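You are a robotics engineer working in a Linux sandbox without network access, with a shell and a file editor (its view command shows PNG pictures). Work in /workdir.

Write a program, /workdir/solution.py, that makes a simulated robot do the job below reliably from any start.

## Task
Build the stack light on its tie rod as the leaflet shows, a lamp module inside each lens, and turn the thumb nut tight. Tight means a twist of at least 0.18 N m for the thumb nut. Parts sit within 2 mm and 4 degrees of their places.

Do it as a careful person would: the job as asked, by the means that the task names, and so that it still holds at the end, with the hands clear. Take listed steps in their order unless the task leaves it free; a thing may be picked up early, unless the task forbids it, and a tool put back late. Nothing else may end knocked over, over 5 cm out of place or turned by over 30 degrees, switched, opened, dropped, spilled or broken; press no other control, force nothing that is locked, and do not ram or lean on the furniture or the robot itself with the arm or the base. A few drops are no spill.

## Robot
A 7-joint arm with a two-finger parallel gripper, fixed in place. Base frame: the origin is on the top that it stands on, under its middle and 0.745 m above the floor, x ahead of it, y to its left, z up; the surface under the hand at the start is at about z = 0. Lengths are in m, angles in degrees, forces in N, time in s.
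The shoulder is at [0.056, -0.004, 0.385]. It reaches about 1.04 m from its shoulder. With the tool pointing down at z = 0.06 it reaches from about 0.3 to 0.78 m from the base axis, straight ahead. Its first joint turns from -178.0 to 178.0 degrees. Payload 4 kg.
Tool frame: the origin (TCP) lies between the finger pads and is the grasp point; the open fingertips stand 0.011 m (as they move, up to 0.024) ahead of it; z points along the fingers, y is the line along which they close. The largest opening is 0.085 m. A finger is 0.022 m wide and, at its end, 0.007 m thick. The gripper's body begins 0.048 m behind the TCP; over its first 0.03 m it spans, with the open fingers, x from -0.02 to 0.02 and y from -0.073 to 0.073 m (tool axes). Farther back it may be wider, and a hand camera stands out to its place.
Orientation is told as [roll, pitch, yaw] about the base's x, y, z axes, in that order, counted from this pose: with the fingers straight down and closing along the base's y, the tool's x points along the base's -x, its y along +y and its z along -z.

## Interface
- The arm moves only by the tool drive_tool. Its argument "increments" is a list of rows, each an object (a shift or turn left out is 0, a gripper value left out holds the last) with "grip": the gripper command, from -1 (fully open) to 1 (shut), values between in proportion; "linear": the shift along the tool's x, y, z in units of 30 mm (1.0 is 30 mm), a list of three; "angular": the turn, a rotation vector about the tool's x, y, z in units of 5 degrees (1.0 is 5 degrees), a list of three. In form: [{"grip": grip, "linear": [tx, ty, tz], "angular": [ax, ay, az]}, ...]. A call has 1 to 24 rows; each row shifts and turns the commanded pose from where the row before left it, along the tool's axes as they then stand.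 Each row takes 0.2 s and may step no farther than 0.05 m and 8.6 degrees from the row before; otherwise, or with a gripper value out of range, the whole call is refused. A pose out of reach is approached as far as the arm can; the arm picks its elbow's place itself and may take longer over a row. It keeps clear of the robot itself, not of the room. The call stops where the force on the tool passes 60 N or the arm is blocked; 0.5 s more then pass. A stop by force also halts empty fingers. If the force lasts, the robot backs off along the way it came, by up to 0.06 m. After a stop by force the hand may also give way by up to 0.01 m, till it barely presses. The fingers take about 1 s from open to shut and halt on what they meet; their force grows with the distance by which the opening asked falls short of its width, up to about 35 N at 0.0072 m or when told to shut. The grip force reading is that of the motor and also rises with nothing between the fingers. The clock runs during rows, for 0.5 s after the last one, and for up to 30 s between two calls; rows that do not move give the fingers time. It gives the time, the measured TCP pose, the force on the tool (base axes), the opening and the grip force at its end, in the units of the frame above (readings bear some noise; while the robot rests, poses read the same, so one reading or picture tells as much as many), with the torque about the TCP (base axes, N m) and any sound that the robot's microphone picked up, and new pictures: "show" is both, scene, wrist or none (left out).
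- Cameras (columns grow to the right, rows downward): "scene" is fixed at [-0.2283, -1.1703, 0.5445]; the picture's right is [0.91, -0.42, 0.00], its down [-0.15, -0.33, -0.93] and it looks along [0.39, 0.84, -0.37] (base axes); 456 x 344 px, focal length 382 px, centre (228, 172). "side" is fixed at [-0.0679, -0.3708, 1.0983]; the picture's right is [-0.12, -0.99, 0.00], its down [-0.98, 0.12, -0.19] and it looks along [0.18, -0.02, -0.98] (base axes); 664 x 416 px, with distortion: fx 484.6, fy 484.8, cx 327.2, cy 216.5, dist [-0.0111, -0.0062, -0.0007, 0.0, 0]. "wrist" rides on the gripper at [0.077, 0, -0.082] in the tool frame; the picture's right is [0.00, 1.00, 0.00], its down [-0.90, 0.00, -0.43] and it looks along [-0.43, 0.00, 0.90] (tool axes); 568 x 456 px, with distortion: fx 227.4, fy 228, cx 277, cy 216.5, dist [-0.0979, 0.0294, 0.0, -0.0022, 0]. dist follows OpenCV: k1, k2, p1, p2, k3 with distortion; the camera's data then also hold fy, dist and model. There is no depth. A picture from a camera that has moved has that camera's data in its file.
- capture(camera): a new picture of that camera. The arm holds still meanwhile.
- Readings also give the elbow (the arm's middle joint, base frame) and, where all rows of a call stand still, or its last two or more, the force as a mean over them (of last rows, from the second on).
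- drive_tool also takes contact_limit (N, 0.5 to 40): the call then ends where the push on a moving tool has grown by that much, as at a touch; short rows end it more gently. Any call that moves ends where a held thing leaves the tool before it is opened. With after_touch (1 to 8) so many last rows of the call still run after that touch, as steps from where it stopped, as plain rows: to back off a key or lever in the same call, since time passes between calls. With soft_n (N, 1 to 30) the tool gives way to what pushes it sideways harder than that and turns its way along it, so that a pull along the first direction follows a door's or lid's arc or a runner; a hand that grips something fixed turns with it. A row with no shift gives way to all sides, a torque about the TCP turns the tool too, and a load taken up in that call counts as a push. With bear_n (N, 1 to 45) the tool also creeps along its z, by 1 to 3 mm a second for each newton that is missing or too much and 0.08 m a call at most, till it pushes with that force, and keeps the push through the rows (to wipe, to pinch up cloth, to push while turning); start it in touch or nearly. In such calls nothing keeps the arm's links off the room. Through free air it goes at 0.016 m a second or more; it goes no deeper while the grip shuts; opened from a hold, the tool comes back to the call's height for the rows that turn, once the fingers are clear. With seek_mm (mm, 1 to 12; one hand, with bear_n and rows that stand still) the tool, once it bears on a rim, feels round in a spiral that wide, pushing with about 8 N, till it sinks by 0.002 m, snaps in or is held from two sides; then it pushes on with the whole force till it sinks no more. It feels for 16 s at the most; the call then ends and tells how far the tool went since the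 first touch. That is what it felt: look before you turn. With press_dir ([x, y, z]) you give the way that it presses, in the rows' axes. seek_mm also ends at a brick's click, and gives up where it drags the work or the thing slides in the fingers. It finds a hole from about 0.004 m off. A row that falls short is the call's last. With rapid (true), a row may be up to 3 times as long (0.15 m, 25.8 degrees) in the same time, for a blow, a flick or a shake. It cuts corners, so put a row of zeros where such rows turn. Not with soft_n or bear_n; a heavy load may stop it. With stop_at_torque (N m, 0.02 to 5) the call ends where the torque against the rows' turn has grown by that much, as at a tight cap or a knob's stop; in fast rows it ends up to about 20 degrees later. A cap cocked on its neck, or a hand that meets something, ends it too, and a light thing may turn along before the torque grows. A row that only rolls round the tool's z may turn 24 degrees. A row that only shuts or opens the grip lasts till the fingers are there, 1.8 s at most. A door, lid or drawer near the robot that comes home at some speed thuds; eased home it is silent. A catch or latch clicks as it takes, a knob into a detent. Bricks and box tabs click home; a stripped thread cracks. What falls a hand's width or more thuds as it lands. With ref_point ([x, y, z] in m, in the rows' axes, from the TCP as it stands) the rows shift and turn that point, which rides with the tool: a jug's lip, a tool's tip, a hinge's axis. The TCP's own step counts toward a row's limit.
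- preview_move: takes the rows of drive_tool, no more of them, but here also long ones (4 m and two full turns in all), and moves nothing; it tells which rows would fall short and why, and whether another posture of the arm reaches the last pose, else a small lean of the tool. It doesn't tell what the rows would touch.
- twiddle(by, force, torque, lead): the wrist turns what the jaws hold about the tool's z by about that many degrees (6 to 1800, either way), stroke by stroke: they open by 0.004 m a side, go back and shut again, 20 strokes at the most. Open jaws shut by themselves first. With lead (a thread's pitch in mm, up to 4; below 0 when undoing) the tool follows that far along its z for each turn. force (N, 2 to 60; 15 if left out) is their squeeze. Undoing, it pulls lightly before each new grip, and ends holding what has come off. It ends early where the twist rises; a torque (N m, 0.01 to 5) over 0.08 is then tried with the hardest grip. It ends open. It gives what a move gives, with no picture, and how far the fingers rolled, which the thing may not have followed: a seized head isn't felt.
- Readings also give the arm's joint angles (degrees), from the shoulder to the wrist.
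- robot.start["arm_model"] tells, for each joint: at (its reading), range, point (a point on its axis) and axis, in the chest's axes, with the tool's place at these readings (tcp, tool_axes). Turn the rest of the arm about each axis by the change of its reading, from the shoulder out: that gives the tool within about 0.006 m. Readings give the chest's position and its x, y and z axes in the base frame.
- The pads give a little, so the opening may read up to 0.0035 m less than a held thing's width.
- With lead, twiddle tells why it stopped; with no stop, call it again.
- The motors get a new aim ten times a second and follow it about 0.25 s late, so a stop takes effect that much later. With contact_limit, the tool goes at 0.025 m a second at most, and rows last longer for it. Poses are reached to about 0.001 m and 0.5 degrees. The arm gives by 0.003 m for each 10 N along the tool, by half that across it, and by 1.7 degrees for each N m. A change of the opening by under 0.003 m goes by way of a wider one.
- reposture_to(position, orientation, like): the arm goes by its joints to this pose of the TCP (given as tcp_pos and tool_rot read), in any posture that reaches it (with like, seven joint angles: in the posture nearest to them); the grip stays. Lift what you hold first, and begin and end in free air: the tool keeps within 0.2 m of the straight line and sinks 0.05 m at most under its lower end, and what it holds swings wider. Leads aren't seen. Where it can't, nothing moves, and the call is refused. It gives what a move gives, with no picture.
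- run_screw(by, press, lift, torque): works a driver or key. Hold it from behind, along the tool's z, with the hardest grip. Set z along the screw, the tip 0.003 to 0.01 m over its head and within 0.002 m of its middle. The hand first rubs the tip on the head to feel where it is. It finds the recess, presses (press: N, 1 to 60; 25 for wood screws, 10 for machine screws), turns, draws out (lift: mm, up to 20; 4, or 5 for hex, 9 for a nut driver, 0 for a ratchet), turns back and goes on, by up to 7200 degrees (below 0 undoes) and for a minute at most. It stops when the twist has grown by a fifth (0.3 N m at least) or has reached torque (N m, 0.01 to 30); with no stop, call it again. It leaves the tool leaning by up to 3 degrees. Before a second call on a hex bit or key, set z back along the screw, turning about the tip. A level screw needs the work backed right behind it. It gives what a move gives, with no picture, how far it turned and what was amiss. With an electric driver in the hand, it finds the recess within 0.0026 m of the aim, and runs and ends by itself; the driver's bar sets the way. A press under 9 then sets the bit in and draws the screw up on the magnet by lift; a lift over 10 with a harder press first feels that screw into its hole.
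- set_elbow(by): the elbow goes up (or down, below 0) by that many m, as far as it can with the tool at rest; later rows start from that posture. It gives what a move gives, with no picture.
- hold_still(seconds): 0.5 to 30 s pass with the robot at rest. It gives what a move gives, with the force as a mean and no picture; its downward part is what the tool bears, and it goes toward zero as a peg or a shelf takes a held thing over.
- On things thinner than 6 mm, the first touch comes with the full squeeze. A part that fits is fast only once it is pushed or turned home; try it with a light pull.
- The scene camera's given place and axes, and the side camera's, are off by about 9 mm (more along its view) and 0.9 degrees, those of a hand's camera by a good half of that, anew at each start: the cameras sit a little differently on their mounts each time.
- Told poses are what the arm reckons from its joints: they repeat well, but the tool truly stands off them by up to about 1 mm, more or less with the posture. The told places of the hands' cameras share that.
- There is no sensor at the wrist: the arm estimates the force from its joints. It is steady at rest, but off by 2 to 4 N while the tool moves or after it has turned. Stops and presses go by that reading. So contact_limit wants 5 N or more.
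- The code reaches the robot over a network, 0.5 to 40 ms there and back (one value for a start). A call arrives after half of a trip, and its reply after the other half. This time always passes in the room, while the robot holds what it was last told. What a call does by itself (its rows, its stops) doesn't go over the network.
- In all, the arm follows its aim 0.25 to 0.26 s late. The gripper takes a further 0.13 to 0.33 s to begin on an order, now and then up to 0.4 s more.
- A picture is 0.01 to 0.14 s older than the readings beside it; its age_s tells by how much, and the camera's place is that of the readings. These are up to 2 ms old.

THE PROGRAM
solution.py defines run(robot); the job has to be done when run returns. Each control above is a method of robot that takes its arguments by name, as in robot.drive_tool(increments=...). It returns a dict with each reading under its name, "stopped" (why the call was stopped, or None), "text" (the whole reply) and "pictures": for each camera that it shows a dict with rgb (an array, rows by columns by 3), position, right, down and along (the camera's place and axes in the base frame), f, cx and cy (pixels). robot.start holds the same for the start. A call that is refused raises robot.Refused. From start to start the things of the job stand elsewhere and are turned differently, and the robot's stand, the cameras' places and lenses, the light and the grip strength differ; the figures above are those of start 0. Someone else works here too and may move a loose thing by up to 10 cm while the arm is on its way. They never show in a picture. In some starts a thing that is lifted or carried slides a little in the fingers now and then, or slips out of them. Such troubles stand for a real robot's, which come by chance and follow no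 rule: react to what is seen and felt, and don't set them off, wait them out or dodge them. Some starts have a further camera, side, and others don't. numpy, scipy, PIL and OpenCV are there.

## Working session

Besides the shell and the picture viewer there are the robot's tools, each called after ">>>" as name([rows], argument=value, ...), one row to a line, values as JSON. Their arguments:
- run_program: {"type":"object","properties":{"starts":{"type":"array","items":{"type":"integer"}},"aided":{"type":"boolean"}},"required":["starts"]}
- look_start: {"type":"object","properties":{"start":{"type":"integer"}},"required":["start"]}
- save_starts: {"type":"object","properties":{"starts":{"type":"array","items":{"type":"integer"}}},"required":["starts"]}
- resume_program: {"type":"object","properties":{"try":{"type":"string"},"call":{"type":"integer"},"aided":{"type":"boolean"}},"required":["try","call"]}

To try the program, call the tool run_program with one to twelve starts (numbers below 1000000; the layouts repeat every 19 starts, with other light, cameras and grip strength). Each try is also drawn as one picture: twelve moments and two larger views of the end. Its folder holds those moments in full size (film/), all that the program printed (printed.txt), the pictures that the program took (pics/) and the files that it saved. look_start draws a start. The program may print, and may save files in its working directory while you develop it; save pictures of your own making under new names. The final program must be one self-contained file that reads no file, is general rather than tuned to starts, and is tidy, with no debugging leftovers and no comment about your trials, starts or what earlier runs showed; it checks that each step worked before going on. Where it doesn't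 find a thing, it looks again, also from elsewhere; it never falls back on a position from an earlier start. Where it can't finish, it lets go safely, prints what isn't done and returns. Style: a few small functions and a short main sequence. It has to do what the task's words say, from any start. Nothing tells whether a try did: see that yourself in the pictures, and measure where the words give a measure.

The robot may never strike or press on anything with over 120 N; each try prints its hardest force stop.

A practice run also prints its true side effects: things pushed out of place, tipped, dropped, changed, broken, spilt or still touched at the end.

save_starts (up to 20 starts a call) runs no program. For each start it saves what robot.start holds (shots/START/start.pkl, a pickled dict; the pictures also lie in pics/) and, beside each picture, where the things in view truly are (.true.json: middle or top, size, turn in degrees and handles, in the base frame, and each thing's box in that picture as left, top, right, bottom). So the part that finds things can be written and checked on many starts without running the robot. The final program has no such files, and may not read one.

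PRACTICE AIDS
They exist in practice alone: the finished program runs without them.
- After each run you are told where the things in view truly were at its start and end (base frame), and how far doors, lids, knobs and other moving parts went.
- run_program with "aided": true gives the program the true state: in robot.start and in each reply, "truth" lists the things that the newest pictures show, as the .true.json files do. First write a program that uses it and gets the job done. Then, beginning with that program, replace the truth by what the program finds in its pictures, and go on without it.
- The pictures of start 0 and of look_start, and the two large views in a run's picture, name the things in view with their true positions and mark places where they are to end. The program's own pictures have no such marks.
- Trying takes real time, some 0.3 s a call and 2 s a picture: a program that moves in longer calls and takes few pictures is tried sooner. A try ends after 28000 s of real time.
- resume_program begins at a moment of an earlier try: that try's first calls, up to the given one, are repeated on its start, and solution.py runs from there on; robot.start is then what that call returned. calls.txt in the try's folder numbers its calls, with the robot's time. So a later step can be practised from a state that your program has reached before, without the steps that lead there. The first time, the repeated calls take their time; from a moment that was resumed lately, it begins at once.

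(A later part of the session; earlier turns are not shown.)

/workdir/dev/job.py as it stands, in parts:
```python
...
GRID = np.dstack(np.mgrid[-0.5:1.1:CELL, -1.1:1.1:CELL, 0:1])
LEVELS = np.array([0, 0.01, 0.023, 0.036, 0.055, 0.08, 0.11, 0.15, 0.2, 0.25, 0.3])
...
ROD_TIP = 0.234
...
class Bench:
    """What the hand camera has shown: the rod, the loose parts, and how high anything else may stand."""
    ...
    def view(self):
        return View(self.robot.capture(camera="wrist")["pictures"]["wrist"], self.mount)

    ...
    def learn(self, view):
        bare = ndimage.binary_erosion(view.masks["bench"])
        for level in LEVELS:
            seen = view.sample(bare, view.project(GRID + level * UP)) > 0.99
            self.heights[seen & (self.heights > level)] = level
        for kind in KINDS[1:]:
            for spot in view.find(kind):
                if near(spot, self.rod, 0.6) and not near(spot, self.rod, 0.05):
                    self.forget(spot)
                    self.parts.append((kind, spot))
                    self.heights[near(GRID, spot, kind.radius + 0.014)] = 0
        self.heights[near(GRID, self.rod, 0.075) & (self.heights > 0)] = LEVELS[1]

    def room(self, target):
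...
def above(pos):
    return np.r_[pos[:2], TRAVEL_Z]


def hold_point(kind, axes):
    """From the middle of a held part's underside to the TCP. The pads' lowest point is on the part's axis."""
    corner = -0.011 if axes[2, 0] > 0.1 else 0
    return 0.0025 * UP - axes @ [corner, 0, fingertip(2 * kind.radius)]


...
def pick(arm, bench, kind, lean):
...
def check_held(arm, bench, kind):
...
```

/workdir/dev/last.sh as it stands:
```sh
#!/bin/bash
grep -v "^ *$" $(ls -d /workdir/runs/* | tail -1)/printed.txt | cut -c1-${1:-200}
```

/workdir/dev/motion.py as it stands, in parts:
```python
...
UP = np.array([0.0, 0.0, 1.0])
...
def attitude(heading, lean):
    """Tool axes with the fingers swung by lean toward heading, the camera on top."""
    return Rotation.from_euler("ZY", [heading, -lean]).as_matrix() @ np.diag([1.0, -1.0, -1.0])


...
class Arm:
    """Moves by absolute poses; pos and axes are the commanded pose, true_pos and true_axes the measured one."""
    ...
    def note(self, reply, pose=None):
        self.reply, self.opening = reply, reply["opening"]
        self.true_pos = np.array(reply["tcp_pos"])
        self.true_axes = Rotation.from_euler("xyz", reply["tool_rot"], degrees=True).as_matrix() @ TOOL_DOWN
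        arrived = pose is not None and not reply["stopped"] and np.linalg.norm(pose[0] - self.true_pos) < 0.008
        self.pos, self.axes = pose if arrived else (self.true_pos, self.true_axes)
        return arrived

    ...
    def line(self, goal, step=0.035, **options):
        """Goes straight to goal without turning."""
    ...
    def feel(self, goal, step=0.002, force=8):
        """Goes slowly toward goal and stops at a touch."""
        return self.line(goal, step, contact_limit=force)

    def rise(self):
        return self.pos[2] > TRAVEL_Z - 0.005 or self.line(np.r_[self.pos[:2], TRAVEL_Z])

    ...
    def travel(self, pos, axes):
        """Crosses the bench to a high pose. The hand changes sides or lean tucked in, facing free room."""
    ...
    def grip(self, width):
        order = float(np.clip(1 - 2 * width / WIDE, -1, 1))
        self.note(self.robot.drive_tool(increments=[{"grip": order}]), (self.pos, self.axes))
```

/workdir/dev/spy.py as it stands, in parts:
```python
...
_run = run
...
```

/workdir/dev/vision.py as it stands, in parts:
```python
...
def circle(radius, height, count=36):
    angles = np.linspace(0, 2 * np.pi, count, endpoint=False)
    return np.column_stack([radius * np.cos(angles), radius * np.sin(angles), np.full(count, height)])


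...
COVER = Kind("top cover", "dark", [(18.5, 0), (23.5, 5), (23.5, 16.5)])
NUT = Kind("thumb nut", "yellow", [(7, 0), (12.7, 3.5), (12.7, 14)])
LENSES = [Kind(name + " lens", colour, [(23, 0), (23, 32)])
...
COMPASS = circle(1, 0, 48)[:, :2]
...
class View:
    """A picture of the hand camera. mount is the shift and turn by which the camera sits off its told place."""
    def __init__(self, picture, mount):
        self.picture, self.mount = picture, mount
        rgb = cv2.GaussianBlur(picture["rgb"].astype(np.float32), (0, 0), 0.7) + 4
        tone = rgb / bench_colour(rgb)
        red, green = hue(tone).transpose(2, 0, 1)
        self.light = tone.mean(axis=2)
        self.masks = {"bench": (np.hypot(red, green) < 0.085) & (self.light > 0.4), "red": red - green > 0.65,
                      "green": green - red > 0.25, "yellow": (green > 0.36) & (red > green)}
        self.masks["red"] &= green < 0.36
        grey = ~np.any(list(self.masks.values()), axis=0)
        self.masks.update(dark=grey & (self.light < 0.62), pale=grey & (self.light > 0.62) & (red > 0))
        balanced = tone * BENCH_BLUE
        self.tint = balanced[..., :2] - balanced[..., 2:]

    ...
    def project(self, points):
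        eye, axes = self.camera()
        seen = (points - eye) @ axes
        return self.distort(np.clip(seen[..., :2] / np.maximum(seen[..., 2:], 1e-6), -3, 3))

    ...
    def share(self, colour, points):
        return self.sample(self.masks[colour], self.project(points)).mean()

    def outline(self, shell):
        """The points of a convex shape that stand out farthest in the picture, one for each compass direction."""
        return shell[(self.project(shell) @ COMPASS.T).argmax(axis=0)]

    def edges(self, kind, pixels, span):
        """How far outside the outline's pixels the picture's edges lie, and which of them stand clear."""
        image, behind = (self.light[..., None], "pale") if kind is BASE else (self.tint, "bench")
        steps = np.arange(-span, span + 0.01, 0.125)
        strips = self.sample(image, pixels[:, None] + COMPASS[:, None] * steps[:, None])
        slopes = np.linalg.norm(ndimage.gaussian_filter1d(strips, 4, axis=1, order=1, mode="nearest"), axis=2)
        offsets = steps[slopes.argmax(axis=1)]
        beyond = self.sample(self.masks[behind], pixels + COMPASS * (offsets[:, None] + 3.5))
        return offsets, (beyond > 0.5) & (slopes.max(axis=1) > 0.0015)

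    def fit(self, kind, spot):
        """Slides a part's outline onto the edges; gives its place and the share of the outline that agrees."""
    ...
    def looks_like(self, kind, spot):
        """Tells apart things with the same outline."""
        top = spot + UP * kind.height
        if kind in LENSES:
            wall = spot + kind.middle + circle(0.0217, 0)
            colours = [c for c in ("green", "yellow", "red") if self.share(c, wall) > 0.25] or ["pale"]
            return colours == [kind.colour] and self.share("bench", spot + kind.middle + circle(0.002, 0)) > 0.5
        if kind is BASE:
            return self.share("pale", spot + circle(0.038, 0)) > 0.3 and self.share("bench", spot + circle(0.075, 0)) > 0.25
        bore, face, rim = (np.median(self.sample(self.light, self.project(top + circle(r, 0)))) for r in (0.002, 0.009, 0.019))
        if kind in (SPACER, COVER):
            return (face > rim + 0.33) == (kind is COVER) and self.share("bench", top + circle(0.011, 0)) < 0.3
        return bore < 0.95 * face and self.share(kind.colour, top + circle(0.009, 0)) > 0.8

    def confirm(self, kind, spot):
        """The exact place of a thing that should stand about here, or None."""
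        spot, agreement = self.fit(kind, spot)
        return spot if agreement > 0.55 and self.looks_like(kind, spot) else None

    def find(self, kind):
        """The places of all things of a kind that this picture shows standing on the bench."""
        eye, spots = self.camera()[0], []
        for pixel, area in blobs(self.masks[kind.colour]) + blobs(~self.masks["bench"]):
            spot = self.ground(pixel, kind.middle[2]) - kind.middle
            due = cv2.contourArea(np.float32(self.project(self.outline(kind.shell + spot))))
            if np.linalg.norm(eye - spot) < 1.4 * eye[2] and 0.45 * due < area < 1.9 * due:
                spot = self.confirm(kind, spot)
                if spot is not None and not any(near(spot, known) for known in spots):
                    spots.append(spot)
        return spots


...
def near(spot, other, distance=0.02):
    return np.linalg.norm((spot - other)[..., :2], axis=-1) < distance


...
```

>>> run_program(starts=[0], aided=true)

```text
start 0: the program crashed; ended at 637 s after 442 calls; force stops 0; side effects: none; picture: runs/015_start0/film.png
truly, at the start (base frame, m): lamp module middle [0.245, -0.262, 0.011], turned 162.0 degrees; white lens middle [0.049, -0.464, 0.016], turned -137.0 degrees; tier spacer middle [0.338, -0.234, 0.009], turned -89.0 degrees; lamp module middle [0.076, -0.341, 0.011], turned -153.0 degrees; green lens middle [0.339, -0.61, 0.016], turned -151.0 degrees; tier spacer middle [0.134, -0.196, 0.009], turned -140.0 degrees; lamp module middle [0.077, -0.264, 0.011], turned -140.0 degrees; yellow lens middle [0.166, -0.685, 0.016], turned 16.0 degrees; tier spacer middle [0.277, -0.449, 0.009], turned 136.0 degrees; lamp module middle [0.284, -0.329, 0.011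], turned -23.0 degrees; red lens middle [0.136, -0.501, 0.016], turned 39.0 degrees; top cover middle [0.226, -0.584, 0.009], turned -79.0 degrees; thumb nut middle [0.148, -0.444, 0.007], turned 84.0 degrees
truly, at the end (base frame, m): lamp module middle [0.196, -0.385, 0.115], turned 163.0 degrees; white lens middle [0.196, -0.385, 0.076], turned 168.0 degrees; tier spacer middle [0.196, -0.385, 0.175], turned 77.0 degrees; lamp module middle [0.196, -0.385, 0.195], turned -123.0 degrees; green lens middle [0.196, -0.385, 0.116], turned 124.0 degrees; tier spacer middle [0.196, -0.385, 0.096], turned -95.0 degrees; lamp module middle [0.196, -0.385, 0.155], turned -100.0 degrees; yellow lens middle [0.196, -0.385, 0.156], turned -29.0 degrees; tier spacer middle [0.196, -0.385, 0.136], turned -24.0 degrees; lamp module middle [0.196, -0.385, 0.076], turned -33.0 degrees; red lens middle [0.196, -0.385, 0.195], turned -15.0 degrees; top cover middle [0.196, -0.385, 0.215], turned -149.0 degrees; thumb nut middle [0.148, -0.444, 0.007], turned 84.0 degrees; stack light leaflet middle [0.515, -0.385, 0.133], turned -90.0 degrees; conveyor roller middle [0.132, -0.842, 0.018], turned 0.0 degrees; conveyor roller middle [0.184, -0.842, 0.018], turned 0.0 degrees
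                                                                                                                                                                                                                                                                                                                                                                                                                                                                                                                                                                                                                                                                                                                                                                                                                                                                                                                                                                                                                                                                                                                                                                                                                                                                                                                                                                                                                                                                                                                                                                                                                                                                                                                                                                                                                                                                                                                                                                                                     
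Traceback (most recent call last):
  File "solution.py", line 585, in run
    try: _run(s)
         ~~~~^^^
  File "solution.py", line 542, in run
    pick(arm, bench, NUT, 0)
    ~~~~^^^^^^^^^^^^^^^^^^^^
  File "solution.py", line 492, in pick
    raise Setback(f"the {kind.name} is not where it was")
<run_path>.Setback: the thumb nut is not where it was
```

```bash
cd /workdir; dev/last.sh 220 | grep -v '^#' | grep -v '^plan' | head -150;  dev/last.sh 420 | grep '^#' | tail -14
```

```text
mount [  3.   -1.9   0.3  -6.5 -13.2   2.1] 56 0.2023100899684882
rod [ 196.2 -384.6   -0. ]
mount [  3.2  -2.    0.2  -6.4 -13.6   2.1] 67 0.2121171482447337
rod [ 196.3 -384.4   -0. ] 0.8714787943460962 -0.23071746780977143
rod [ 196.3 -384.5   -0. ] 0.8818149468469528 -0.2359658577374965
close lamp module [ 284.1 -328.7    0. ] 0.9110032570532627 0.019643423230695563
held lamp module [ 284.1 -329.1    0.6] [-0.6  0.4  0. ] 0.51 -0.1
held lamp module [ 283.1 -328.5  274.3] [-0.8 -0.1  0. ] 0.4 -0.16
held lamp module [ 196.4 -384.6  241.7] [-1.8  1.7  0. ] 0.1 0.64
SEAT lamp module 0.6
close white lens [  49.5 -463.8    0. ] 0.9632590068871042 -0.09314085901963305
held white lens [ 4.960e+01 -4.637e+02  2.000e-01] [-0.1 -0.1  0. ] 0.63 -0.36
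held white lens [  49.2 -464.2  276.1] [-0.2 -0.5  0. ] 0.65 -0.52
held white lens [ 196.2 -383.5  241.1] [-0. -0.  0.] 0.39 -0.27
SEAT white lens 0.3
close tier spacer [ 134.1 -196.2    0. ] 0.9555283563660267 -0.34524630212464885
held tier spacer [ 1.343e+02 -1.960e+02  1.000e-01] [0.2 0.3 0. ] 0.64 -0.67
held tier spacer [ 133.  -196.4  275.6] [-0.2  0.7  0. ] 0.72 -0.76
held tier spacer [ 196.2 -384.   242.1] [-0.6  0.1  0. ] 0.4 -0.66
SEAT tier spacer -0.1
close lamp module [ 245.3 -261.2    0. ] 0.9581369564625642 0.06888702839079375
held lamp module [ 245.  -261.6    0.6] [-0.3  0.2  0. ] 0.48 -0.18
held lamp module [ 244.3 -260.8  274.7] [-0.3 -0.1  0. ] 0.39 -0.25
held lamp module [ 196.6 -385.   242.2] [-3.4  1.2  0. ] 0.0 0.0
SEAT lamp module 0.4
close green lens [ 339.2 -609.9    0. ] 0.98305223834069 -0.1939478227953399
held green lens [ 3.396e+02 -6.100e+02  5.000e-01] [-0.6  0.   0. ] 0.65 -0.59
held green lens [ 339.5 -609.6  276.4] [-0.2 -0.4  0. ] 0.6 -0.69
held green lens [ 196.6 -383.9  241.4] [-1.  -0.2  0. ] 0.41 -0.61
SEAT green lens 0.7
close tier spacer [ 277.4 -448.1    0. ] 0.9613213494242009 -0.4220505212590228
held tier spacer [ 2.771e+02 -4.479e+02  1.000e-01] [0.1 0.2 0. ] 0.63 -0.68
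held tier spacer [ 277.9 -447.6  275.6] [ 0.2 -0.2  0. ] 0.63 -0.84
held tier spacer [ 196.3 -383.8  241.5] [-0.2 -0.2  0. ] 0.43 -0.62
SEAT tier spacer 0.1
close lamp module [  76.9 -263.5    0. ] 0.8799738592878245 0.031102594671779903
held lamp module [  76.7 -263.7   -0.4] [0.1 0.2 0. ] 0.47 0.06
held lamp module [  76.7 -263.8  273.9] [0.2 0.1 0. ] 0.54 -0.1
held lamp module [ 196.1 -384.9  242.1] [-1.7  1.1  0. ] 0.0 1.64
SEAT lamp module -0.5
close yellow lens [ 165.8 -684.     0. ] 0.9864217344434371 -0.2657871523997664
held yellow lens [ 1.659e+02 -6.838e+02  2.000e-01] [ 0.1 -0.4  0. ] 0.65 -0.69
held yellow lens [ 165.7 -684.3  275.9] [ 0.4 -0.4  0. ] 0.37 -0.71
held yellow lens [ 196.2 -383.9  241.2] [ 0.5 -0.   0. ] 0.39 -0.62
SEAT yellow lens 0.2
close tier spacer [ 338.4 -233.8    0. ] 0.9623626658626806 -0.3550490782496787
held tier spacer [ 3.383e+02 -2.339e+02  1.000e-01] [-0.  -0.2  0. ] 0.65 -0.6
held tier spacer [ 337.3 -233.   276. ] [0.2 0.  0. ] 0.72 -0.75
held tier spacer [ 196.8 -384.3  242. ] [-0.5  0.1  0. ] 0.4 -0.85
SEAT tier spacer 1.1
close lamp module [  75.4 -340.4    0. ] 0.8974639519490136 -0.04898210727882916
held lamp module [ 7.540e+01 -3.405e+02  3.000e-01] [-0.1  0.2  0. ] 0.51 -0.09
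held lamp module [  75.4 -339.7  274.4] [-0.  0.  0.] 0.57 -0.16
held lamp module [ 196.6 -384.7  242. ] [-3.4  1.3  0. ] 0.0 0.0
SEAT lamp module -0.3
close red lens [ 135.8 -500.5    0. ] 0.9832446422029143 -0.20187126111550316
held red lens [ 135.8 -500.8    0.9] [-0.2 -0.4  0. ] 0.65 -0.81
held red lens [ 135.9 -501.4  276.8] [ 0.  -0.3  0. ] 0.63 -0.95
held red lens [ 196.2 -384.4  242.1] [-0.4 -0.1  0. ] 0.45 -0.88
SEAT red lens 0.6
close top cover [ 225.9 -583.7   -0. ] 0.954148681238273 -0.39114115674881883
held top cover [ 225.6 -584.1    0. ] [ 0.2 -0.6  0. ] 0.66 -0.8
held top cover [ 225.7 -584.3  275.1] [ 0.5 -0.2  0. ] 0.71 -0.48
held top cover [ 196.2 -384.4  241.4] [0.1 0.  0. ] 0.46 -0.53
SEAT top cover -0.4
close thumb nut [ 148.2 -442.8    0. ] 0.5301230575942003 -1.3034688689422962
Traceback (most recent call last):
  File "solution.py", line 585, in run
    try: _run(s)
         ~~~~^^^
  File "solution.py", line 542, in run
    pick(arm, bench, NUT, 0)
    ~~~~^^^^^^^^^^^^^^^^^^^^
  File "solution.py", line 492, in pick
    raise Setback(f"the {kind.name} is not where it was")
<run_path>.Setback: the thumb nut is not where it was
#429 pick/travel/sweep t620.1 p[235.7 -425.1 299.7] F[-0.6 0.5 -1.5] o61.5 g0 q[-39 21 3 132 -85 -40 36]   
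#430 pick/travel/sweep/reposture t621.0 p[236.0 -424.8 300.0] F[-1.2 -0.3 -2.7] o61.5 g0 q[-43 21 -2 132 -85 -42 36]   
#431 pick/travel/sweep t622.7 p[243.2 -481.9 300.1] F[-1.4 0.2 -2.1] o61.5 g0 q[-56 21 -1 131 -53 -29 30]   
#432 pick/travel/sweep/reposture t623.6 p[243.5 -481.5 300.2] F[-1.6 0.3 -2.8] o61.5 g0 q[-55 21 1 132 -53 -29 29]   
#433 pick/travel/sweep t625.3 p[235.2 -507.7 299.8] F[-1.4 1.5 -1.9] o61.5 g0 q[-82 22 -14 130 -12 -23 14]   
#434 pick/travel/sweep/reposture t626.8 p[235.3 -507.5 299.7] F[-1.3 0.9 -2.2] o61.5 g0 q[-71 21 0 131 1 -22 -1]   
#435 pick/travel/sweep t629.5 p[157.3 -283.2 300.5] F[-1.5 -0.6 -4.7] o61.5 g0 q[-72 7 0 121 0 52 0]   
#436 pick/travel/sweep/reposture t630.3 p[157.4 -283.5 300.3] F[-1.5 -0.5 -5.0] o61.5 g0 q[-72 7 0 121 0 52 0]   
#437 pick/travel/sweep t632.0 p[148.6 -443.1 299.7] F[-0.7 2.0 -3.0] o61.5 g0 q[-75 25 5 95 -2 60 1]   
#438 pick/travel/sweep/reposture t632.9 p[148.4 -442.8 300.2] F[-1.7 1.4 -3.8] o61.5 g0 q[-77 25 2 95 -1 60 0]   
#439 pick/view PIC 70 
#440 pick/grip t634.7 p[148.4 -442.7 300.0] F[-1.6 1.4 -3.9] o39.7 g0 q[-77 25 2 95 -1 60 0]   
#441 pick/line t636.7 p[148.7 -443.0 80.5] F[0.2 2.1 -3.3] o39.7 g0 q[-77 47 2 106 -3 27 2]   
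#442 pick/view PIC 71 
```

```bash
cd /workdir && cat > dev/lib.py <<'E'
import pickle,glob,time,sys,types,re
exec(open('dev/motion.py').read()+open('dev/vision.py').read()+open('dev/job.py').read())
np.set_printoptions(precision=2,suppress=True,linewidth=170)
def load(run):
    run=glob.glob(f'runs/{run}')[0]
    S=pickle.load(open(run+'/shots.pkl','rb')); m=re.findall(r'mount \[([^\]]*)\]',open(run+'/printed.txt').read())
    return S,np.array(m[-1].split(),float)/1000 if m else np.zeros(6)
def crop(v,pts,centre,half=40,z=6,dots=()):
    c=v.project(centre).round().astype(int); im=np.pad(v.picture['rgb'],((half,half),(half,half),(0,0)))[c[1]:c[1]+2*half,c[0]:c[0]+2*half]
    im=cv2.resize(im,None,fx=z,fy=z,interpolation=cv2.INTER_CUBIC)
    for P,col in ((v.project(pts) if len(pts) else [],(255,0,255)),(dots,(0,255,0))):
        for q in P: cv2.circle(im,tuple(((q-c+half+.5)*z).astype(int).tolist()),1,col,-1)
    return im
def save(ims,cols,name='pics/a.png'):
    ims=list(ims)
    while len(ims)%cols: ims.append(ims[0]*0)
    cv2.imwrite(name,np.vstack([np.hstack(ims[r:r+cols]) for r in range(0,len(ims),cols)])[...,::-1])
E
cat > dev/t.py <<'E'
exec(open('dev/lib.py').read())
S,m=load('015*'); ims=[]; N=np.array([0.148,-0.4436,0])
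S2=pickle.load(open('runs/004_start0/shots.pkl','rb'))+pickle.load(open('runs/007_start0/shots.pkl','rb'))[:26]
c=[]
for p in S+S2:
    d=N-p['position']
    if d@p['along']>0.6*np.linalg.norm(d): c.append((np.linalg.norm(d),p))
for d,p in sorted(c,key=lambda x:x[0])[:15]:
    v=View(p,m); s,ag=v.fit(NUT,N); print(round(d,3),(s-N)*1000,round(ag,2),round(v.bloat,2),v.looks_like(NUT,s))
    ims.append(crop(v,v.outline(NUT.shell+s),N+NUT.middle,32,5))
save(ims,5)
E
python dev/t.py; tail -3 runs/015_start0/calls.txt
```

```text
0.097 [ 0.71 -0.48  0.  ] 0.0 -1.65 True
0.133 [-0.16  0.84  0.  ] 0.34 -1.45 True
0.134 [ 0.82 -0.45  0.  ] 0.85 -1.3 True
0.137 [ 0.76 -0.34  0.  ] 0.58 -1.53 True
0.144 [4.34 2.9  0.  ] 0.0 0.0 False
0.16 [ 0.47 -0.16  0.  ] 0.67 -1.39 False
0.175 [ 0.16 -0.1   0.  ] 0.85 -1.32 True
0.175 [ 1.6  -0.74  0.  ] 0.76 -1.31 False
0.177 [0.7  0.31 0.  ] 0.76 -1.23 True
0.179 [0.03 0.82 0.  ] 0.54 -1.34 True
0.187 [ 0.12 -0.    0.  ] 0.8 -1.24 False
0.188 [-0.23  0.38  0.  ] 0.87 -1.36 True
0.196 [0.83 0.68 0.  ] 0.65 -1.39 True
0.22 [ 0.65 -0.2   0.  ] 0.79 -1.19 True
0.222 [0.89 0.27 0.  ] 0.34 -1.09 False
440 634.7 s drive_tool
441 636.7 s drive_tool
442 636.7 s capture
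```

View /workdir/pics/a.png

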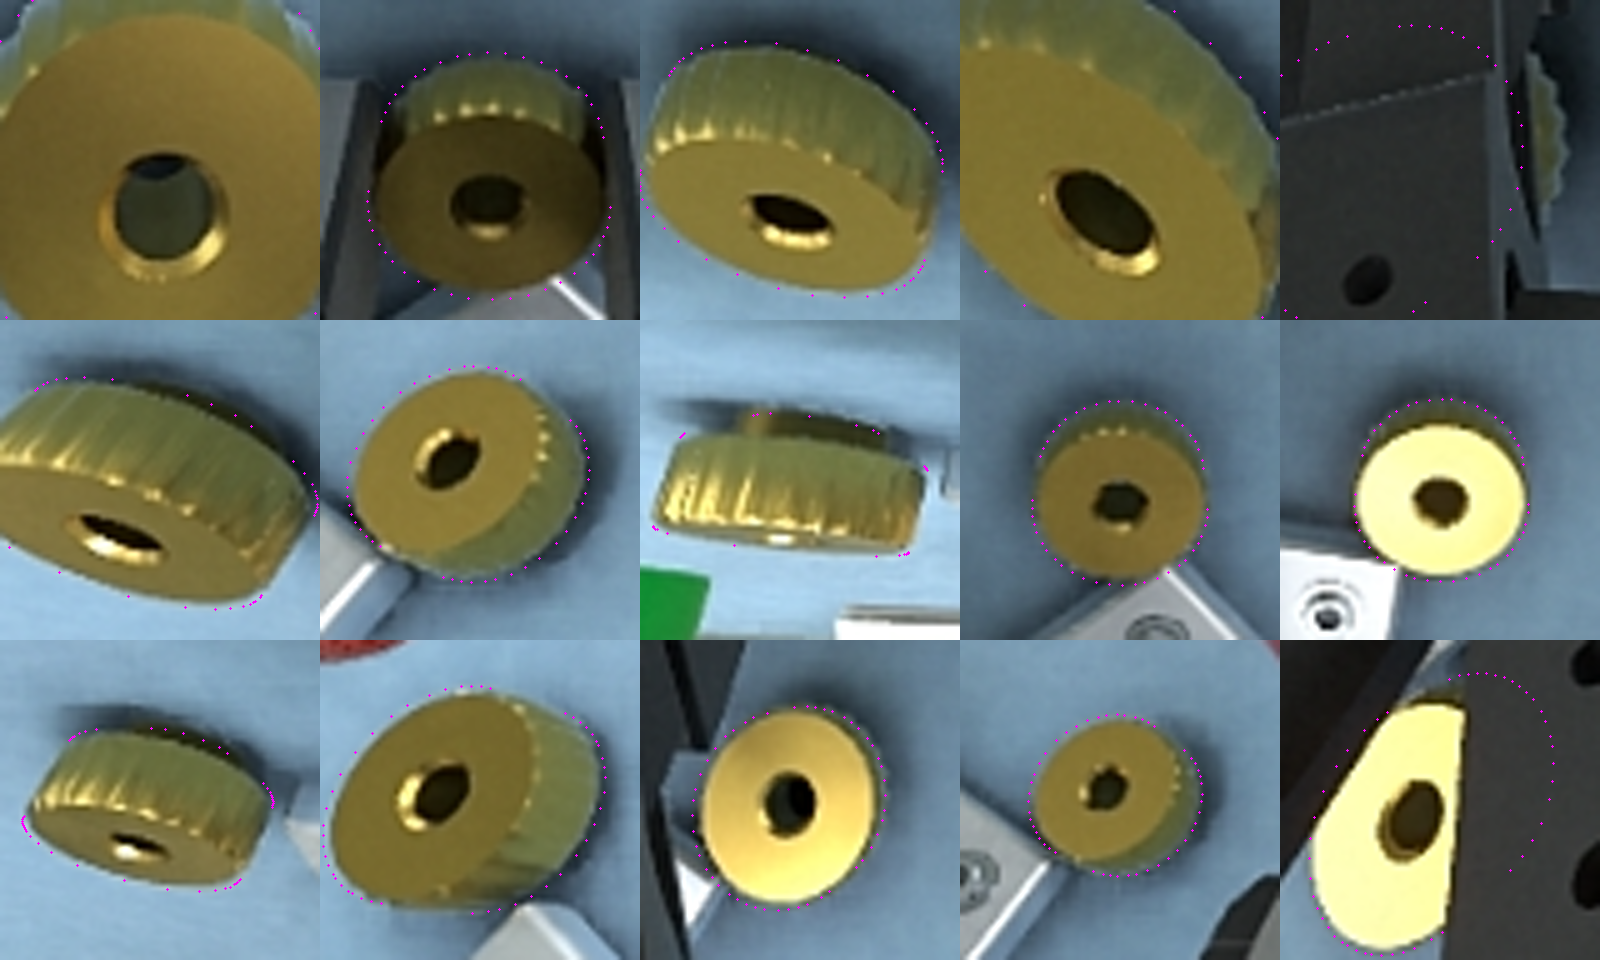

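```bash
cd /workdir && sed -i 's/\[(7, 0), (12.7, 3.5), (12.7, 14)\]/[(6.5, 0), (12.1, 5), (12.1, 14)]/' dev/vision.py && python dev/t.py && cat > dev/res.py <<'E'
def run(robot):
    arm, bench = Arm(robot), Bench(robot)
    bench.mount[:]=np.array([3.2,-2.,0.2,-6.4,-13.6,2.1])/1000; bench.rod=np.array([0.1963,-0.3845,0]); arm.free_bearing=np.radians(-70.5)
    pick(arm, bench, NUT, 0) if arm.rise() and not bench.learn(bench.view()) else 0
    axes = attitude(arm.free_bearing, 0)
    pos = bench.rod + hold_point(NUT, axes)
    arm.travel(above(pos), axes)
    arm.line(pos + (ROD_TIP + 0.008) * UP, 0.02)
    check_held(arm, bench, NUT)
    arm.feel(pos + 0.22 * UP, force=6)
    check_held(arm, bench, NUT)
    for _ in range(3):
        reply = robot.twiddle(by=1800, force=15, torque=0.25, lead=1.0)
        print(reply['text'])
        arm.note(reply)
        bench.view()
    arm.rise()
    bench.view()
E
cat dev/motion.py dev/vision.py dev/job.py dev/res.py dev/spy.py > solution.py
```

```text
0.097 [ 0.68 -0.52  0.  ] 0.56 -0.42 True
0.133 [-0.53  0.45  0.  ] 0.31 -0.1 True
0.134 [-0.14  0.19  0.  ] 0.84 0.27 True
0.137 [0.32 0.08 0.  ] 0.52 0.19 True
0.144 [0.64 1.84 0.  ] 0.12 1.05 False
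0.16 [-0.74  0.75  0.  ] 0.75 0.22 True
0.175 [-0.37 -0.07  0.  ] 0.78 -0.08 True
0.175 [-2.79  1.95  0.  ] 0.82 -0.44 False
0.177 [0.5  0.04 0.  ] 0.67 -0.32 True
0.179 [0.11 0.62 0.  ] 0.35 -0.47 True
0.187 [-1.63  1.01  0.  ] 0.86 0.06 True
0.188 [-0.39  0.98  0.  ] 0.88 0.1 True
0.196 [0.74 0.59 0.  ] 0.53 -0.59 True
0.22 [ 0.28 -0.18  0.  ] 0.69 -0.31 True
0.222 [0.77 0.24 0.  ] 0.35 -0.06 False
```

>>> resume_program(try="015_start0", call=441, aided=true)

```text
start 0: the program crashed; ended at 642 s after 5 calls; force stops 0; side effects: none; picture: runs/016_start0/film.png
truly, at the start (base frame, m): lamp module middle [0.245, -0.262, 0.011], turned 162.0 degrees; white lens middle [0.049, -0.464, 0.016], turned -137.0 degrees; tier spacer middle [0.338, -0.234, 0.009], turned -89.0 degrees; lamp module middle [0.076, -0.341, 0.011], turned -153.0 degrees; green lens middle [0.339, -0.61, 0.016], turned -151.0 degrees; tier spacer middle [0.134, -0.196, 0.009], turned -140.0 degrees; lamp module middle [0.077, -0.264, 0.011], turned -140.0 degrees; yellow lens middle [0.166, -0.685, 0.016], turned 16.0 degrees; tier spacer middle [0.277, -0.449, 0.009], turned 136.0 degrees; lamp module middle [0.284, -0.329, 0.011], turned -23.0 degrees; red lens middle [0.136, -0.501, 0.016], turned 39.0 degrees; top cover middle [0.226, -0.584, 0.009], turned -79.0 degrees; thumb nut middle [0.148, -0.444, 0.007], turned 84.0 degrees
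truly, at the end (base frame, m): lamp module middle [0.196, -0.385, 0.115], turned 163.0 degrees; white lens middle [0.196, -0.385, 0.076], turned 168.0 degrees; tier spacer middle [0.196, -0.385, 0.175], turned 77.0 degrees; lamp module middle [0.196, -0.385, 0.195], turned -123.0 degrees; green lens middle [0.196, -0.385, 0.116], turned 124.0 degrees; tier spacer middle [0.196, -0.385, 0.096], turned -95.0 degrees; lamp module middle [0.196, -0.385, 0.155], turned -100.0 degrees; yellow lens middle [0.196, -0.385, 0.156], turned -29.0 degrees; tier spacer middle [0.196, -0.385, 0.136], turned -24.0 degrees; lamp module middle [0.196, -0.385, 0.076], turned -33.0 degrees; red lens middle [0.196, -0.385, 0.195], turned -15.0 degrees; top cover middle [0.196, -0.385, 0.215], turned -149.0 degrees; thumb nut middle [0.148, -0.444, 0.007], turned 84.0 degrees; stack light leaflet middle [0.515, -0.385, 0.133], turned -90.0 degrees; conveyor roller middle [0.132, -0.842, 0.018], turned 0.0 degrees; conveyor roller middle [0.184, -0.842, 0.018], turned 0.0 degrees
                                                                                                                                                                                                                                                                                                                                                                                                                                                                                                                                                                                                                                                                                                                                                                                                                                                                                                                                                                                                                                                                                                                                                                                                                                                                                                                                                                          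                                                                                                                                                                                                                                                                                                                                                                                                                                                                                                                                                                    
Traceback (most recent call last):
  File "solution.py", line 603, in run
    try: _run(s)
         ~~~~^^^
  File "solution.py", line 560, in run
    pick(arm, bench, NUT, 0) if arm.rise() and not bench.learn(bench.view()) else 0
    ~~~~^^^^^^^^^^^^^^^^^^^^
  File "solution.py", line 492, in pick
    raise Setback(f"the {kind.name} is not where it was")
<run_path>.Setback: the thumb nut is not where it was
```

```bash
cd /workdir; dev/last.sh 330 | grep -v -e '^chest' -e '^elbow' -e '^joint' -e '^tcp' -e '^t:' -e '^tool_rot'
```

```text
#1 rise/line t638.8 p[148.4 -442.0 300.3] F[-0.6 0.4 -3.9] o39.7 g0 q[-77 25 2 95 -1 60 0]   
#2 view PIC 0 
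plan thumb nut [ 148.5 -443.1    0. ] 0.0
#3 pick/grip t640.4 p[147.9 -442.1 299.6] F[-0.8 0.9 -3.9] o38.0 g0 q[-77 25 2 95 -1 60 0]   
#4 pick/line t642.3 p[148.6 -443.5 81.4] F[-1.7 2.1 -3.5] o38.0 g0 q[-77 47 2 106 -3 27 2]   
#5 pick/view PIC 1 
close thumb nut [ 148.4 -443.4    0. ] 0.4239941664261149 -0.14125762695192684
Traceback (most recent call last):
  File "solution.py", line 603, in run
    try: _run(s)
         ~~~~^^^
  File "solution.py", line 560, in run
    pick(arm, bench, NUT, 0) if arm.rise() and not bench.learn(bench.view()) else 0
    ~~~~^^^^^^^^^^^^^^^^^^^^
  File "solution.py", line 492, in pick
    raise Setback(f"the {kind.name} is not where it was")
<run_path>.Setback: the thumb nut is not where it was
```

```bash
cd /workdir && python - <<'E'
s=open('dev/vision.py').read()
s=s.replace("def confirm(self, kind, spot):","def confirm(self, kind, spot, least=0.25):").replace("agreement > 0.55 and","agreement > least and").replace("spot = self.confirm(kind, spot)","spot = self.confirm(kind, spot, least=0.5)")
open('dev/vision.py','w').write(s)
s=open('dev/spy.py').read()
s=s.replace("""    try: _run(s)
""","""    try: _run(s)
    except Exception:
        import traceback; print('CRASH', traceback.format_exc())
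""")
open('dev/spy.py','w').write(s)
E
cat dev/motion.py dev/vision.py dev/job.py dev/res.py dev/spy.py > solution.py
```

```text
(no output)
```

>>> resume_program(try="015_start0", call=441, aided=true)

```text
start 0: the program ran to its end; ended at 643 s after 5 calls; force stops 0; side effects: none; picture: runs/017_start0/film.png
truly, at the start (base frame, m): lamp module middle [0.245, -0.262, 0.011], turned 162.0 degrees; white lens middle [0.049, -0.464, 0.016], turned -137.0 degrees; tier spacer middle [0.338, -0.234, 0.009], turned -89.0 degrees; lamp module middle [0.076, -0.341, 0.011], turned -153.0 degrees; green lens middle [0.339, -0.61, 0.016], turned -151.0 degrees; tier spacer middle [0.134, -0.196, 0.009], turned -140.0 degrees; lamp module middle [0.077, -0.264, 0.011], turned -140.0 degrees; yellow lens middle [0.166, -0.685, 0.016], turned 16.0 degrees; tier spacer middle [0.277, -0.449, 0.009], turned 136.0 degrees; lamp module middle [0.284, -0.329, 0.011], turned -23.0 degrees; red lens middle [0.136, -0.501, 0.016], turned 39.0 degrees; top cover middle [0.226, -0.584, 0.009], turned -79.0 degrees; thumb nut middle [0.148, -0.444, 0.007], turned 84.0 degrees
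truly, at the end (base frame, m): white lens middle [0.196, -0.385, 0.076], turned 168.0 degrees; tier spacer middle [0.196, -0.385, 0.175], turned 77.0 degrees; green lens middle [0.196, -0.385, 0.116], turned 124.0 degrees; tier spacer middle [0.196, -0.385, 0.096], turned -95.0 degrees; yellow lens middle [0.196, -0.385, 0.156], turned -29.0 degrees; tier spacer middle [0.196, -0.385, 0.136], turned -24.0 degrees; red lens middle [0.196, -0.385, 0.195], turned -15.0 degrees; top cover middle [0.196, -0.385, 0.215], turned -149.0 degrees; thumb nut middle [0.148, -0.444, 0.007], turned 84.0 degrees; stack light leaflet middle [0.515, -0.385, 0.133], turned -90.0 degrees; conveyor roller middle [0.132, -0.842, 0.018], turned 0.0 degrees; conveyor roller middle [0.184, -0.842, 0.018], turned 0.0 degrees; conveyor roller middle [0.236, -0.842, 0.018], turned 0.0 degrees; roller cradle middle [0.236, -0.842, 0.01], turned -90.0 degrees; conveyor roller middle [0.288, -0.842, 0.018], turned 0.0 degrees; conveyor roller middle [0.34, -0.842, 0.018], turned 0.0 degrees
```

```bash
cd /workdir; dev/last.sh 330 | grep -v -e '^chest' -e '^elbow' -e '^joint' -e '^tcp' -e '^t:' -e '^tool_rot'
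```

```text
#1 rise/line t638.8 p[148.0 -441.7 300.2] F[-0.7 0.3 -3.8] o39.7 g0 q[-77 25 2 95 -1 60 0]   
#2 view PIC 0 
plan thumb nut [ 148.5 -443.2    0. ] 0.0
#3 pick/grip t640.8 p[147.6 -441.8 299.4] F[-0.9 0.9 -3.7] o38.9 g0 q[-77 25 2 95 -1 60 0]   
#4 pick/line t642.7 p[148.3 -442.8 81.4] F[-1.8 1.7 -3.8] o38.9 g0 q[-78 47 1 106 -1 27 0]   
#5 pick/view PIC 1 
close thumb nut [ 148.3 -443.1    0. ] 0.42981968641597695 -0.21042753979993642
CRASH Traceback (most recent call last):
  File "solution.py", line 603, in run
    try: _run(s)
         ~~~~^^^
  File "solution.py", line 560, in run
    pick(arm, bench, NUT, 0) if arm.rise() and not bench.learn(bench.view()) else 0
    ~~~~^^^^^^^^^^^^^^^^^^^^
  File "solution.py", line 492, in pick
    raise Setback(f"the {kind.name} is not where it was")
<run_path>.Setback: the thumb nut is not where it was
```

```bash
cd /workdir && cat > dev/t.py <<'E'
exec(open('dev/lib.py').read())
S,m=load('015*'); ims=[]; N=np.array([0.148,-0.4436,0])
for p in [S[-1],load('017*')[0][-1]]:
    v=View(p,m); s,ag=v.fit(NUT,N); print((s-N)*1000,round(ag,2),round(v.bloat,2),v.looks_like(NUT,s))
    P=v.outline(NUT.shell+s); px=v.project(P); o,c=v.edges(NUT,px,2.5); print(o,c*1)
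    ims.append(crop(v,P,N+NUT.middle,50,5,dots=(px+COMPASS*o[:,None])[c]))
    lab=np.zeros_like(p['rgb'])
    for k,col in dict(bench=(0,0,255),red=(255,0,0),green=(0,255,0),yellow=(255,255,0),dark=(70,70,70),pale=(255,255,255)).items(): lab[v.masks[k]]=col
    print(p['rgb'][tuple(v.project(s+[0.008,0,0.014]).astype(int)[::-1])])
    v.picture=dict(p,rgb=lab); ims.append(crop(v,P,N+NUT.middle,50,5))
save(ims,4)
E
python dev/t.py
```

```text
[0.11 0.62 0.  ] 0.35 -0.47 True
[ 0.25  0.12 -0.25 -0.38 -0.5  -0.5  -0.62 -0.5  -0.62 -0.62 -0.62 -0.5  -0.5  -0.38 -0.38 -0.38 -0.38  0.    0.12  0.12  0.25  0.5   0.5   0.75  0.75  1.    0.12 -0.25
 -0.25 -1.   -1.   -1.38 -1.5  -1.38 -1.5  -1.62 -1.62 -1.62 -0.25 -1.25 -1.5  -1.5  -1.5  -1.38 -1.25 -0.88 -0.62 -0.25] [1 1 1 1 1 1 1 1 1 1 1 1 1 1 1 0 0 0 0 0 0 0 0 0 0 0 0 0 0 0 0 0 0 0 0 0 0 0 1 0 0 0 0 1 1 1 1 1]
[255 255 195]
[0.27 0.51 0.  ] 0.41 -0.21 False
[ 0.62  0.5   0.25  0.   -0.12 -0.25 -0.12 -0.25 -0.25 -0.38 -0.25 -0.5  -0.62 -0.38 -0.12 -0.38 -0.25  0.12  0.25  0.25  0.38  0.62  0.62  0.62  0.5   0.75  0.25  0.
 -0.25 -0.88 -1.   -0.88 -1.38 -1.38 -0.12  0.12 -0.38 -0.75 -1.38 -1.38 -1.25 -1.12 -1.   -1.   -0.75 -0.62 -0.12  0.38] [1 1 1 1 1 1 1 1 1 1 1 1 1 1 1 0 0 0 0 0 0 0 0 0 0 0 1 1 1 0 0 0 0 0 1 1 1 1 0 0 0 1 1 1 1 1 1 1]
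[255 255 211]
```

View /workdir/pics/a.png

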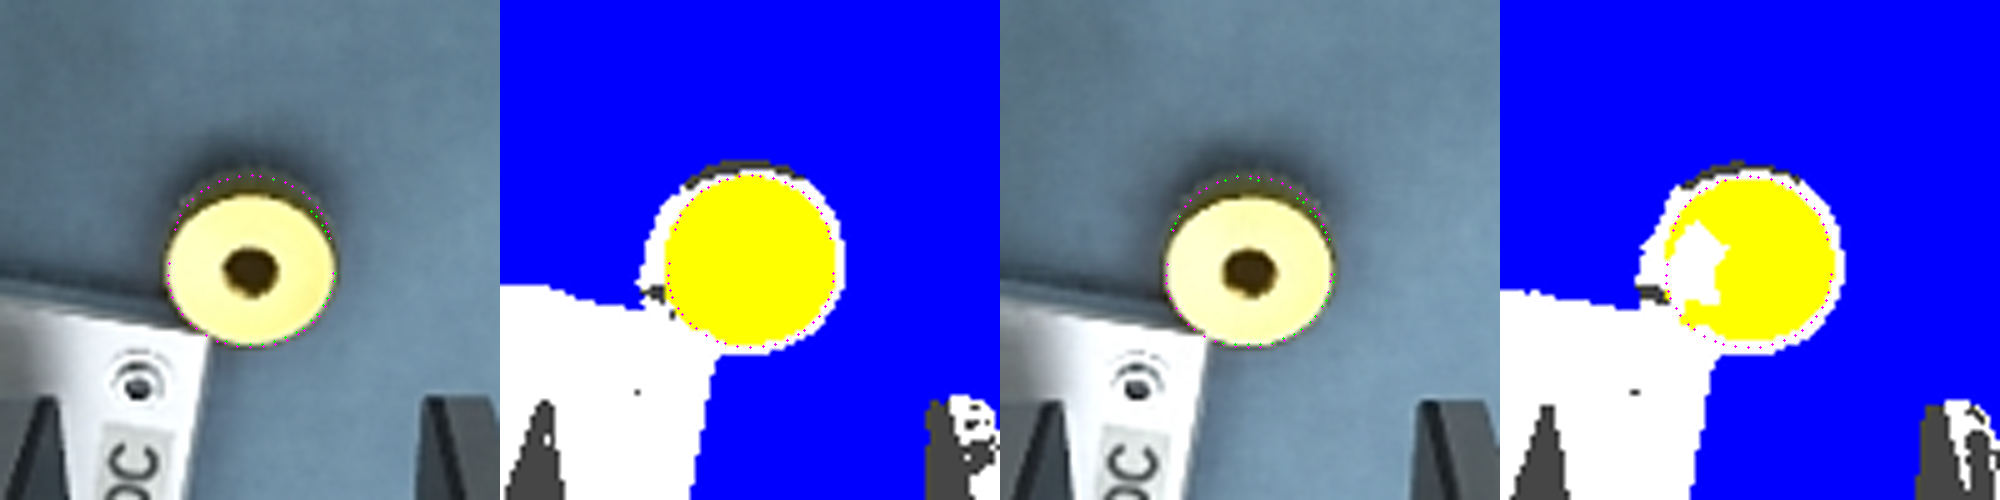

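```bash
cd /workdir && python - <<'E'
s=open('dev/vision.py').read()
s=s.replace("""        return bore < 0.95 * face and self.share(kind.colour, top + circle(0.009, 0)) > 0.8
""","""        brass = max(self.share("yellow", top + circle(r, 0)) for r in (0.003, 0.009)) > 0.5
        return bore < 0.95 * face and (brass if kind is NUT else face > 1.1 and not brass)
""")
s=s.replace("""(self.tint, "bench")""","""(self.tint, "bluish")""")
s=s.replace("""& (red > 0))
""","""& (red > 0),
                          bluish=np.hypot(red, green) < 0.17)
""")
open('dev/vision.py','w').write(s)
E
python dev/t.py | grep -e True -e False; cat dev/motion.py dev/vision.py dev/job.py dev/res.py dev/spy.py > solution.py
```

```text
[0.37 0.77 0.  ] 0.44 -0.35 True
[0.46 0.73 0.  ] 0.47 -0.17 True
```

>>> resume_program(try="015_start0", call=441, aided=true)

```text
start 0: the program ran to its end; ended at 646 s after 7 calls; force stops 0; side effects: none; picture: runs/018_start0/film.png
truly, at the start (base frame, m): lamp module middle [0.245, -0.262, 0.011], turned 162.0 degrees; white lens middle [0.049, -0.464, 0.016], turned -137.0 degrees; tier spacer middle [0.338, -0.234, 0.009], turned -89.0 degrees; lamp module middle [0.076, -0.341, 0.011], turned -153.0 degrees; green lens middle [0.339, -0.61, 0.016], turned -151.0 degrees; tier spacer middle [0.134, -0.196, 0.009], turned -140.0 degrees; lamp module middle [0.077, -0.264, 0.011], turned -140.0 degrees; yellow lens middle [0.166, -0.685, 0.016], turned 16.0 degrees; tier spacer middle [0.277, -0.449, 0.009], turned 136.0 degrees; lamp module middle [0.284, -0.329, 0.011], turned -23.0 degrees; red lens middle [0.136, -0.501, 0.016], turned 39.0 degrees; top cover middle [0.226, -0.584, 0.009], turned -79.0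 degrees; thumb nut middle [0.148, -0.444, 0.007], turned 84.0 degrees
truly, at the end (base frame, m): white lens middle [0.196, -0.385, 0.076], turned 168.0 degrees; tier spacer middle [0.196, -0.385, 0.175], turned 77.0 degrees; green lens middle [0.196, -0.385, 0.116], turned 124.0 degrees; tier spacer middle [0.196, -0.385, 0.096], turned -95.0 degrees; yellow lens middle [0.196, -0.385, 0.156], turned -29.0 degrees; tier spacer middle [0.196, -0.385, 0.136], turned -24.0 degrees; lamp module middle [0.196, -0.385, 0.076], turned -33.0 degrees; red lens middle [0.196, -0.385, 0.195], turned -15.0 degrees; top cover middle [0.196, -0.385, 0.215], turned -149.0 degrees; thumb nut middle [0.148, -0.444, 0.007], turned 84.0 degrees; stack light leaflet middle [0.515, -0.385, 0.133], turned -90.0 degrees; conveyor roller middle [0.132, -0.842, 0.018], turned 0.0 degrees; conveyor roller middle [0.184, -0.842, 0.018], turned 0.0 degrees; conveyor roller middle [0.236, -0.842, 0.018], turned 0.0 degrees; roller cradle middle [0.236, -0.842, 0.01], turned -90.0 degrees; conveyor roller middle [0.288, -0.842, 0.018], turned 0.0 degrees
```

```bash
cd /workdir; dev/last.sh 430 | grep -v -e '^chest' -e '^elbow' -e '^joint' -e '^tcp' -e '^t:' -e '^tool_rot'
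```

```text
#1 rise/line t638.8 p[148.4 -442.0 300.3] F[-0.6 0.4 -3.9] o39.7 g0 q[-77 25 2 95 -1 60 0]   
#2 view PIC 0 
plan thumb nut [ 148.4 -443.2    0. ] 0.0
#3 pick/grip t640.5 p[147.9 -442.1 299.6] F[-0.9 0.9 -3.9] o38.0 g0 q[-77 25 2 95 -1 60 0]   
#4 pick/line t642.4 p[148.4 -443.0 81.0] F[-1.8 2.0 -3.0] o37.6 g0 q[-77 47 2 106 -3 27 2]   
#5 pick/view PIC 1 
close thumb nut [ 148.3 -443.1    0. ] 0.4566583416804302 -0.23581489777098502
#6 pick/line t643.3 p[148.6 -443.1 71.4] F[-1.4 1.8 -2.7] o37.6 g0 q[-77 48 2 106 -4 26 2]   
#7 pick/feel/line t646.2 p[148.4 -443.4 30.5] F[0.2 -0.1 -1.6] o37.6 g0 q[-78 54 2 105 -4 21 2] STOP  
CRASH Traceback (most recent call last):
  File "solution.py", line 605, in run
    try: _run(s)
         ~~~~^^^
  File "solution.py", line 562, in run
    pick(arm, bench, NUT, 0) if arm.rise() and not bench.learn(bench.view()) else 0
    ~~~~^^^^^^^^^^^^^^^^^^^^
  File "solution.py", line 498, in pick
    raise Setback(f"the hand met something beside the {kind.name}")
<run_path>.Setback: the hand met something beside the thumb nut
```

```bash
cd /workdir && python - <<'E'
s=open('dev/job.py').read()
s=s.replace("""                    self.heights[near(GRID, spot, kind.radius + 0.014)] = 0
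        self.heights[near(GRID, self.rod, 0.075) & (self.heights > 0)] = LEVELS[1]
""","""                    self.heights[near(GRID, spot, kind.radius + np.where(plate, 0.004, 0.014))] = 0
        self.heights[plate & (self.heights > 0)] = LEVELS[1]
""").replace("""        bare = ndimage.binary_erosion(view.masks["bench"])
""","""        bare, plate = ndimage.binary_erosion(view.masks["bench"]), near(GRID, self.rod, 0.068)
""")
open('dev/job.py','w').write(s)
r=open('dev/res.py').read()
r=r.replace("""    pick(arm, bench, NUT, 0) if arm.rise() and not bench.learn(bench.view()) else 0
""","""    R=attitude(np.radians(-130),0); p=np.array([0.1483,-0.4431,0])+hold_point(NUT,R); arm.travel(above(p),R); arm.line(p+0.04*UP); arm.feel(p,0.005); arm.grip(0.016)
""")
open('dev/res.py','w').write(r)
E
cat dev/motion.py dev/vision.py dev/job.py dev/res.py dev/spy.py > solution.py
```

```text
(no output)
```

>>> resume_program(try="015_start0", call=441, aided=true)

```text
start 0: the program ran to its end; ended at 656 s after 15 calls; force stops 0; side effects: none; picture: runs/019_start0/film.png
truly, at the start (base frame, m): lamp module middle [0.245, -0.262, 0.011], turned 162.0 degrees; white lens middle [0.049, -0.464, 0.016], turned -137.0 degrees; tier spacer middle [0.338, -0.234, 0.009], turned -89.0 degrees; lamp module middle [0.076, -0.341, 0.011], turned -153.0 degrees; green lens middle [0.339, -0.61, 0.016], turned -151.0 degrees; tier spacer middle [0.134, -0.196, 0.009], turned -140.0 degrees; lamp module middle [0.077, -0.264, 0.011], turned -140.0 degrees; yellow lens middle [0.166, -0.685, 0.016], turned 16.0 degrees; tier spacer middle [0.277, -0.449, 0.009], turned 136.0 degrees; lamp module middle [0.284, -0.329, 0.011], turned -23.0 degrees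; red lens middle [0.136, -0.501, 0.016], turned 39.0 degrees; top cover middle [0.226, -0.584, 0.009], turned -79.0 degrees; thumb nut middle [0.148, -0.444, 0.007], turned 84.0 degrees
truly, at the end (base frame, m): white lens middle [0.196, -0.385, 0.076], turned 168.0 degrees; tier spacer middle [0.197, -0.384, 0.175], turned 75.0 degrees; green lens middle [0.196, -0.385, 0.116], turned 125.0 degrees; tier spacer middle [0.196, -0.385, 0.096], turned -95.0 degrees; yellow lens middle [0.196, -0.385, 0.156], turned -29.0 degrees; tier spacer middle [0.196, -0.385, 0.136], turned -24.0 degrees; red lens middle [0.196, -0.385, 0.195], turned -17.0 degrees; top cover middle [0.196, -0.385, 0.215], turned -149.0 degrees; thumb nut middle [0.148, -0.444, 0.007], turned 84.0 degrees; stack light leaflet middle [0.515, -0.385, 0.133], turned -90.0 degrees
```

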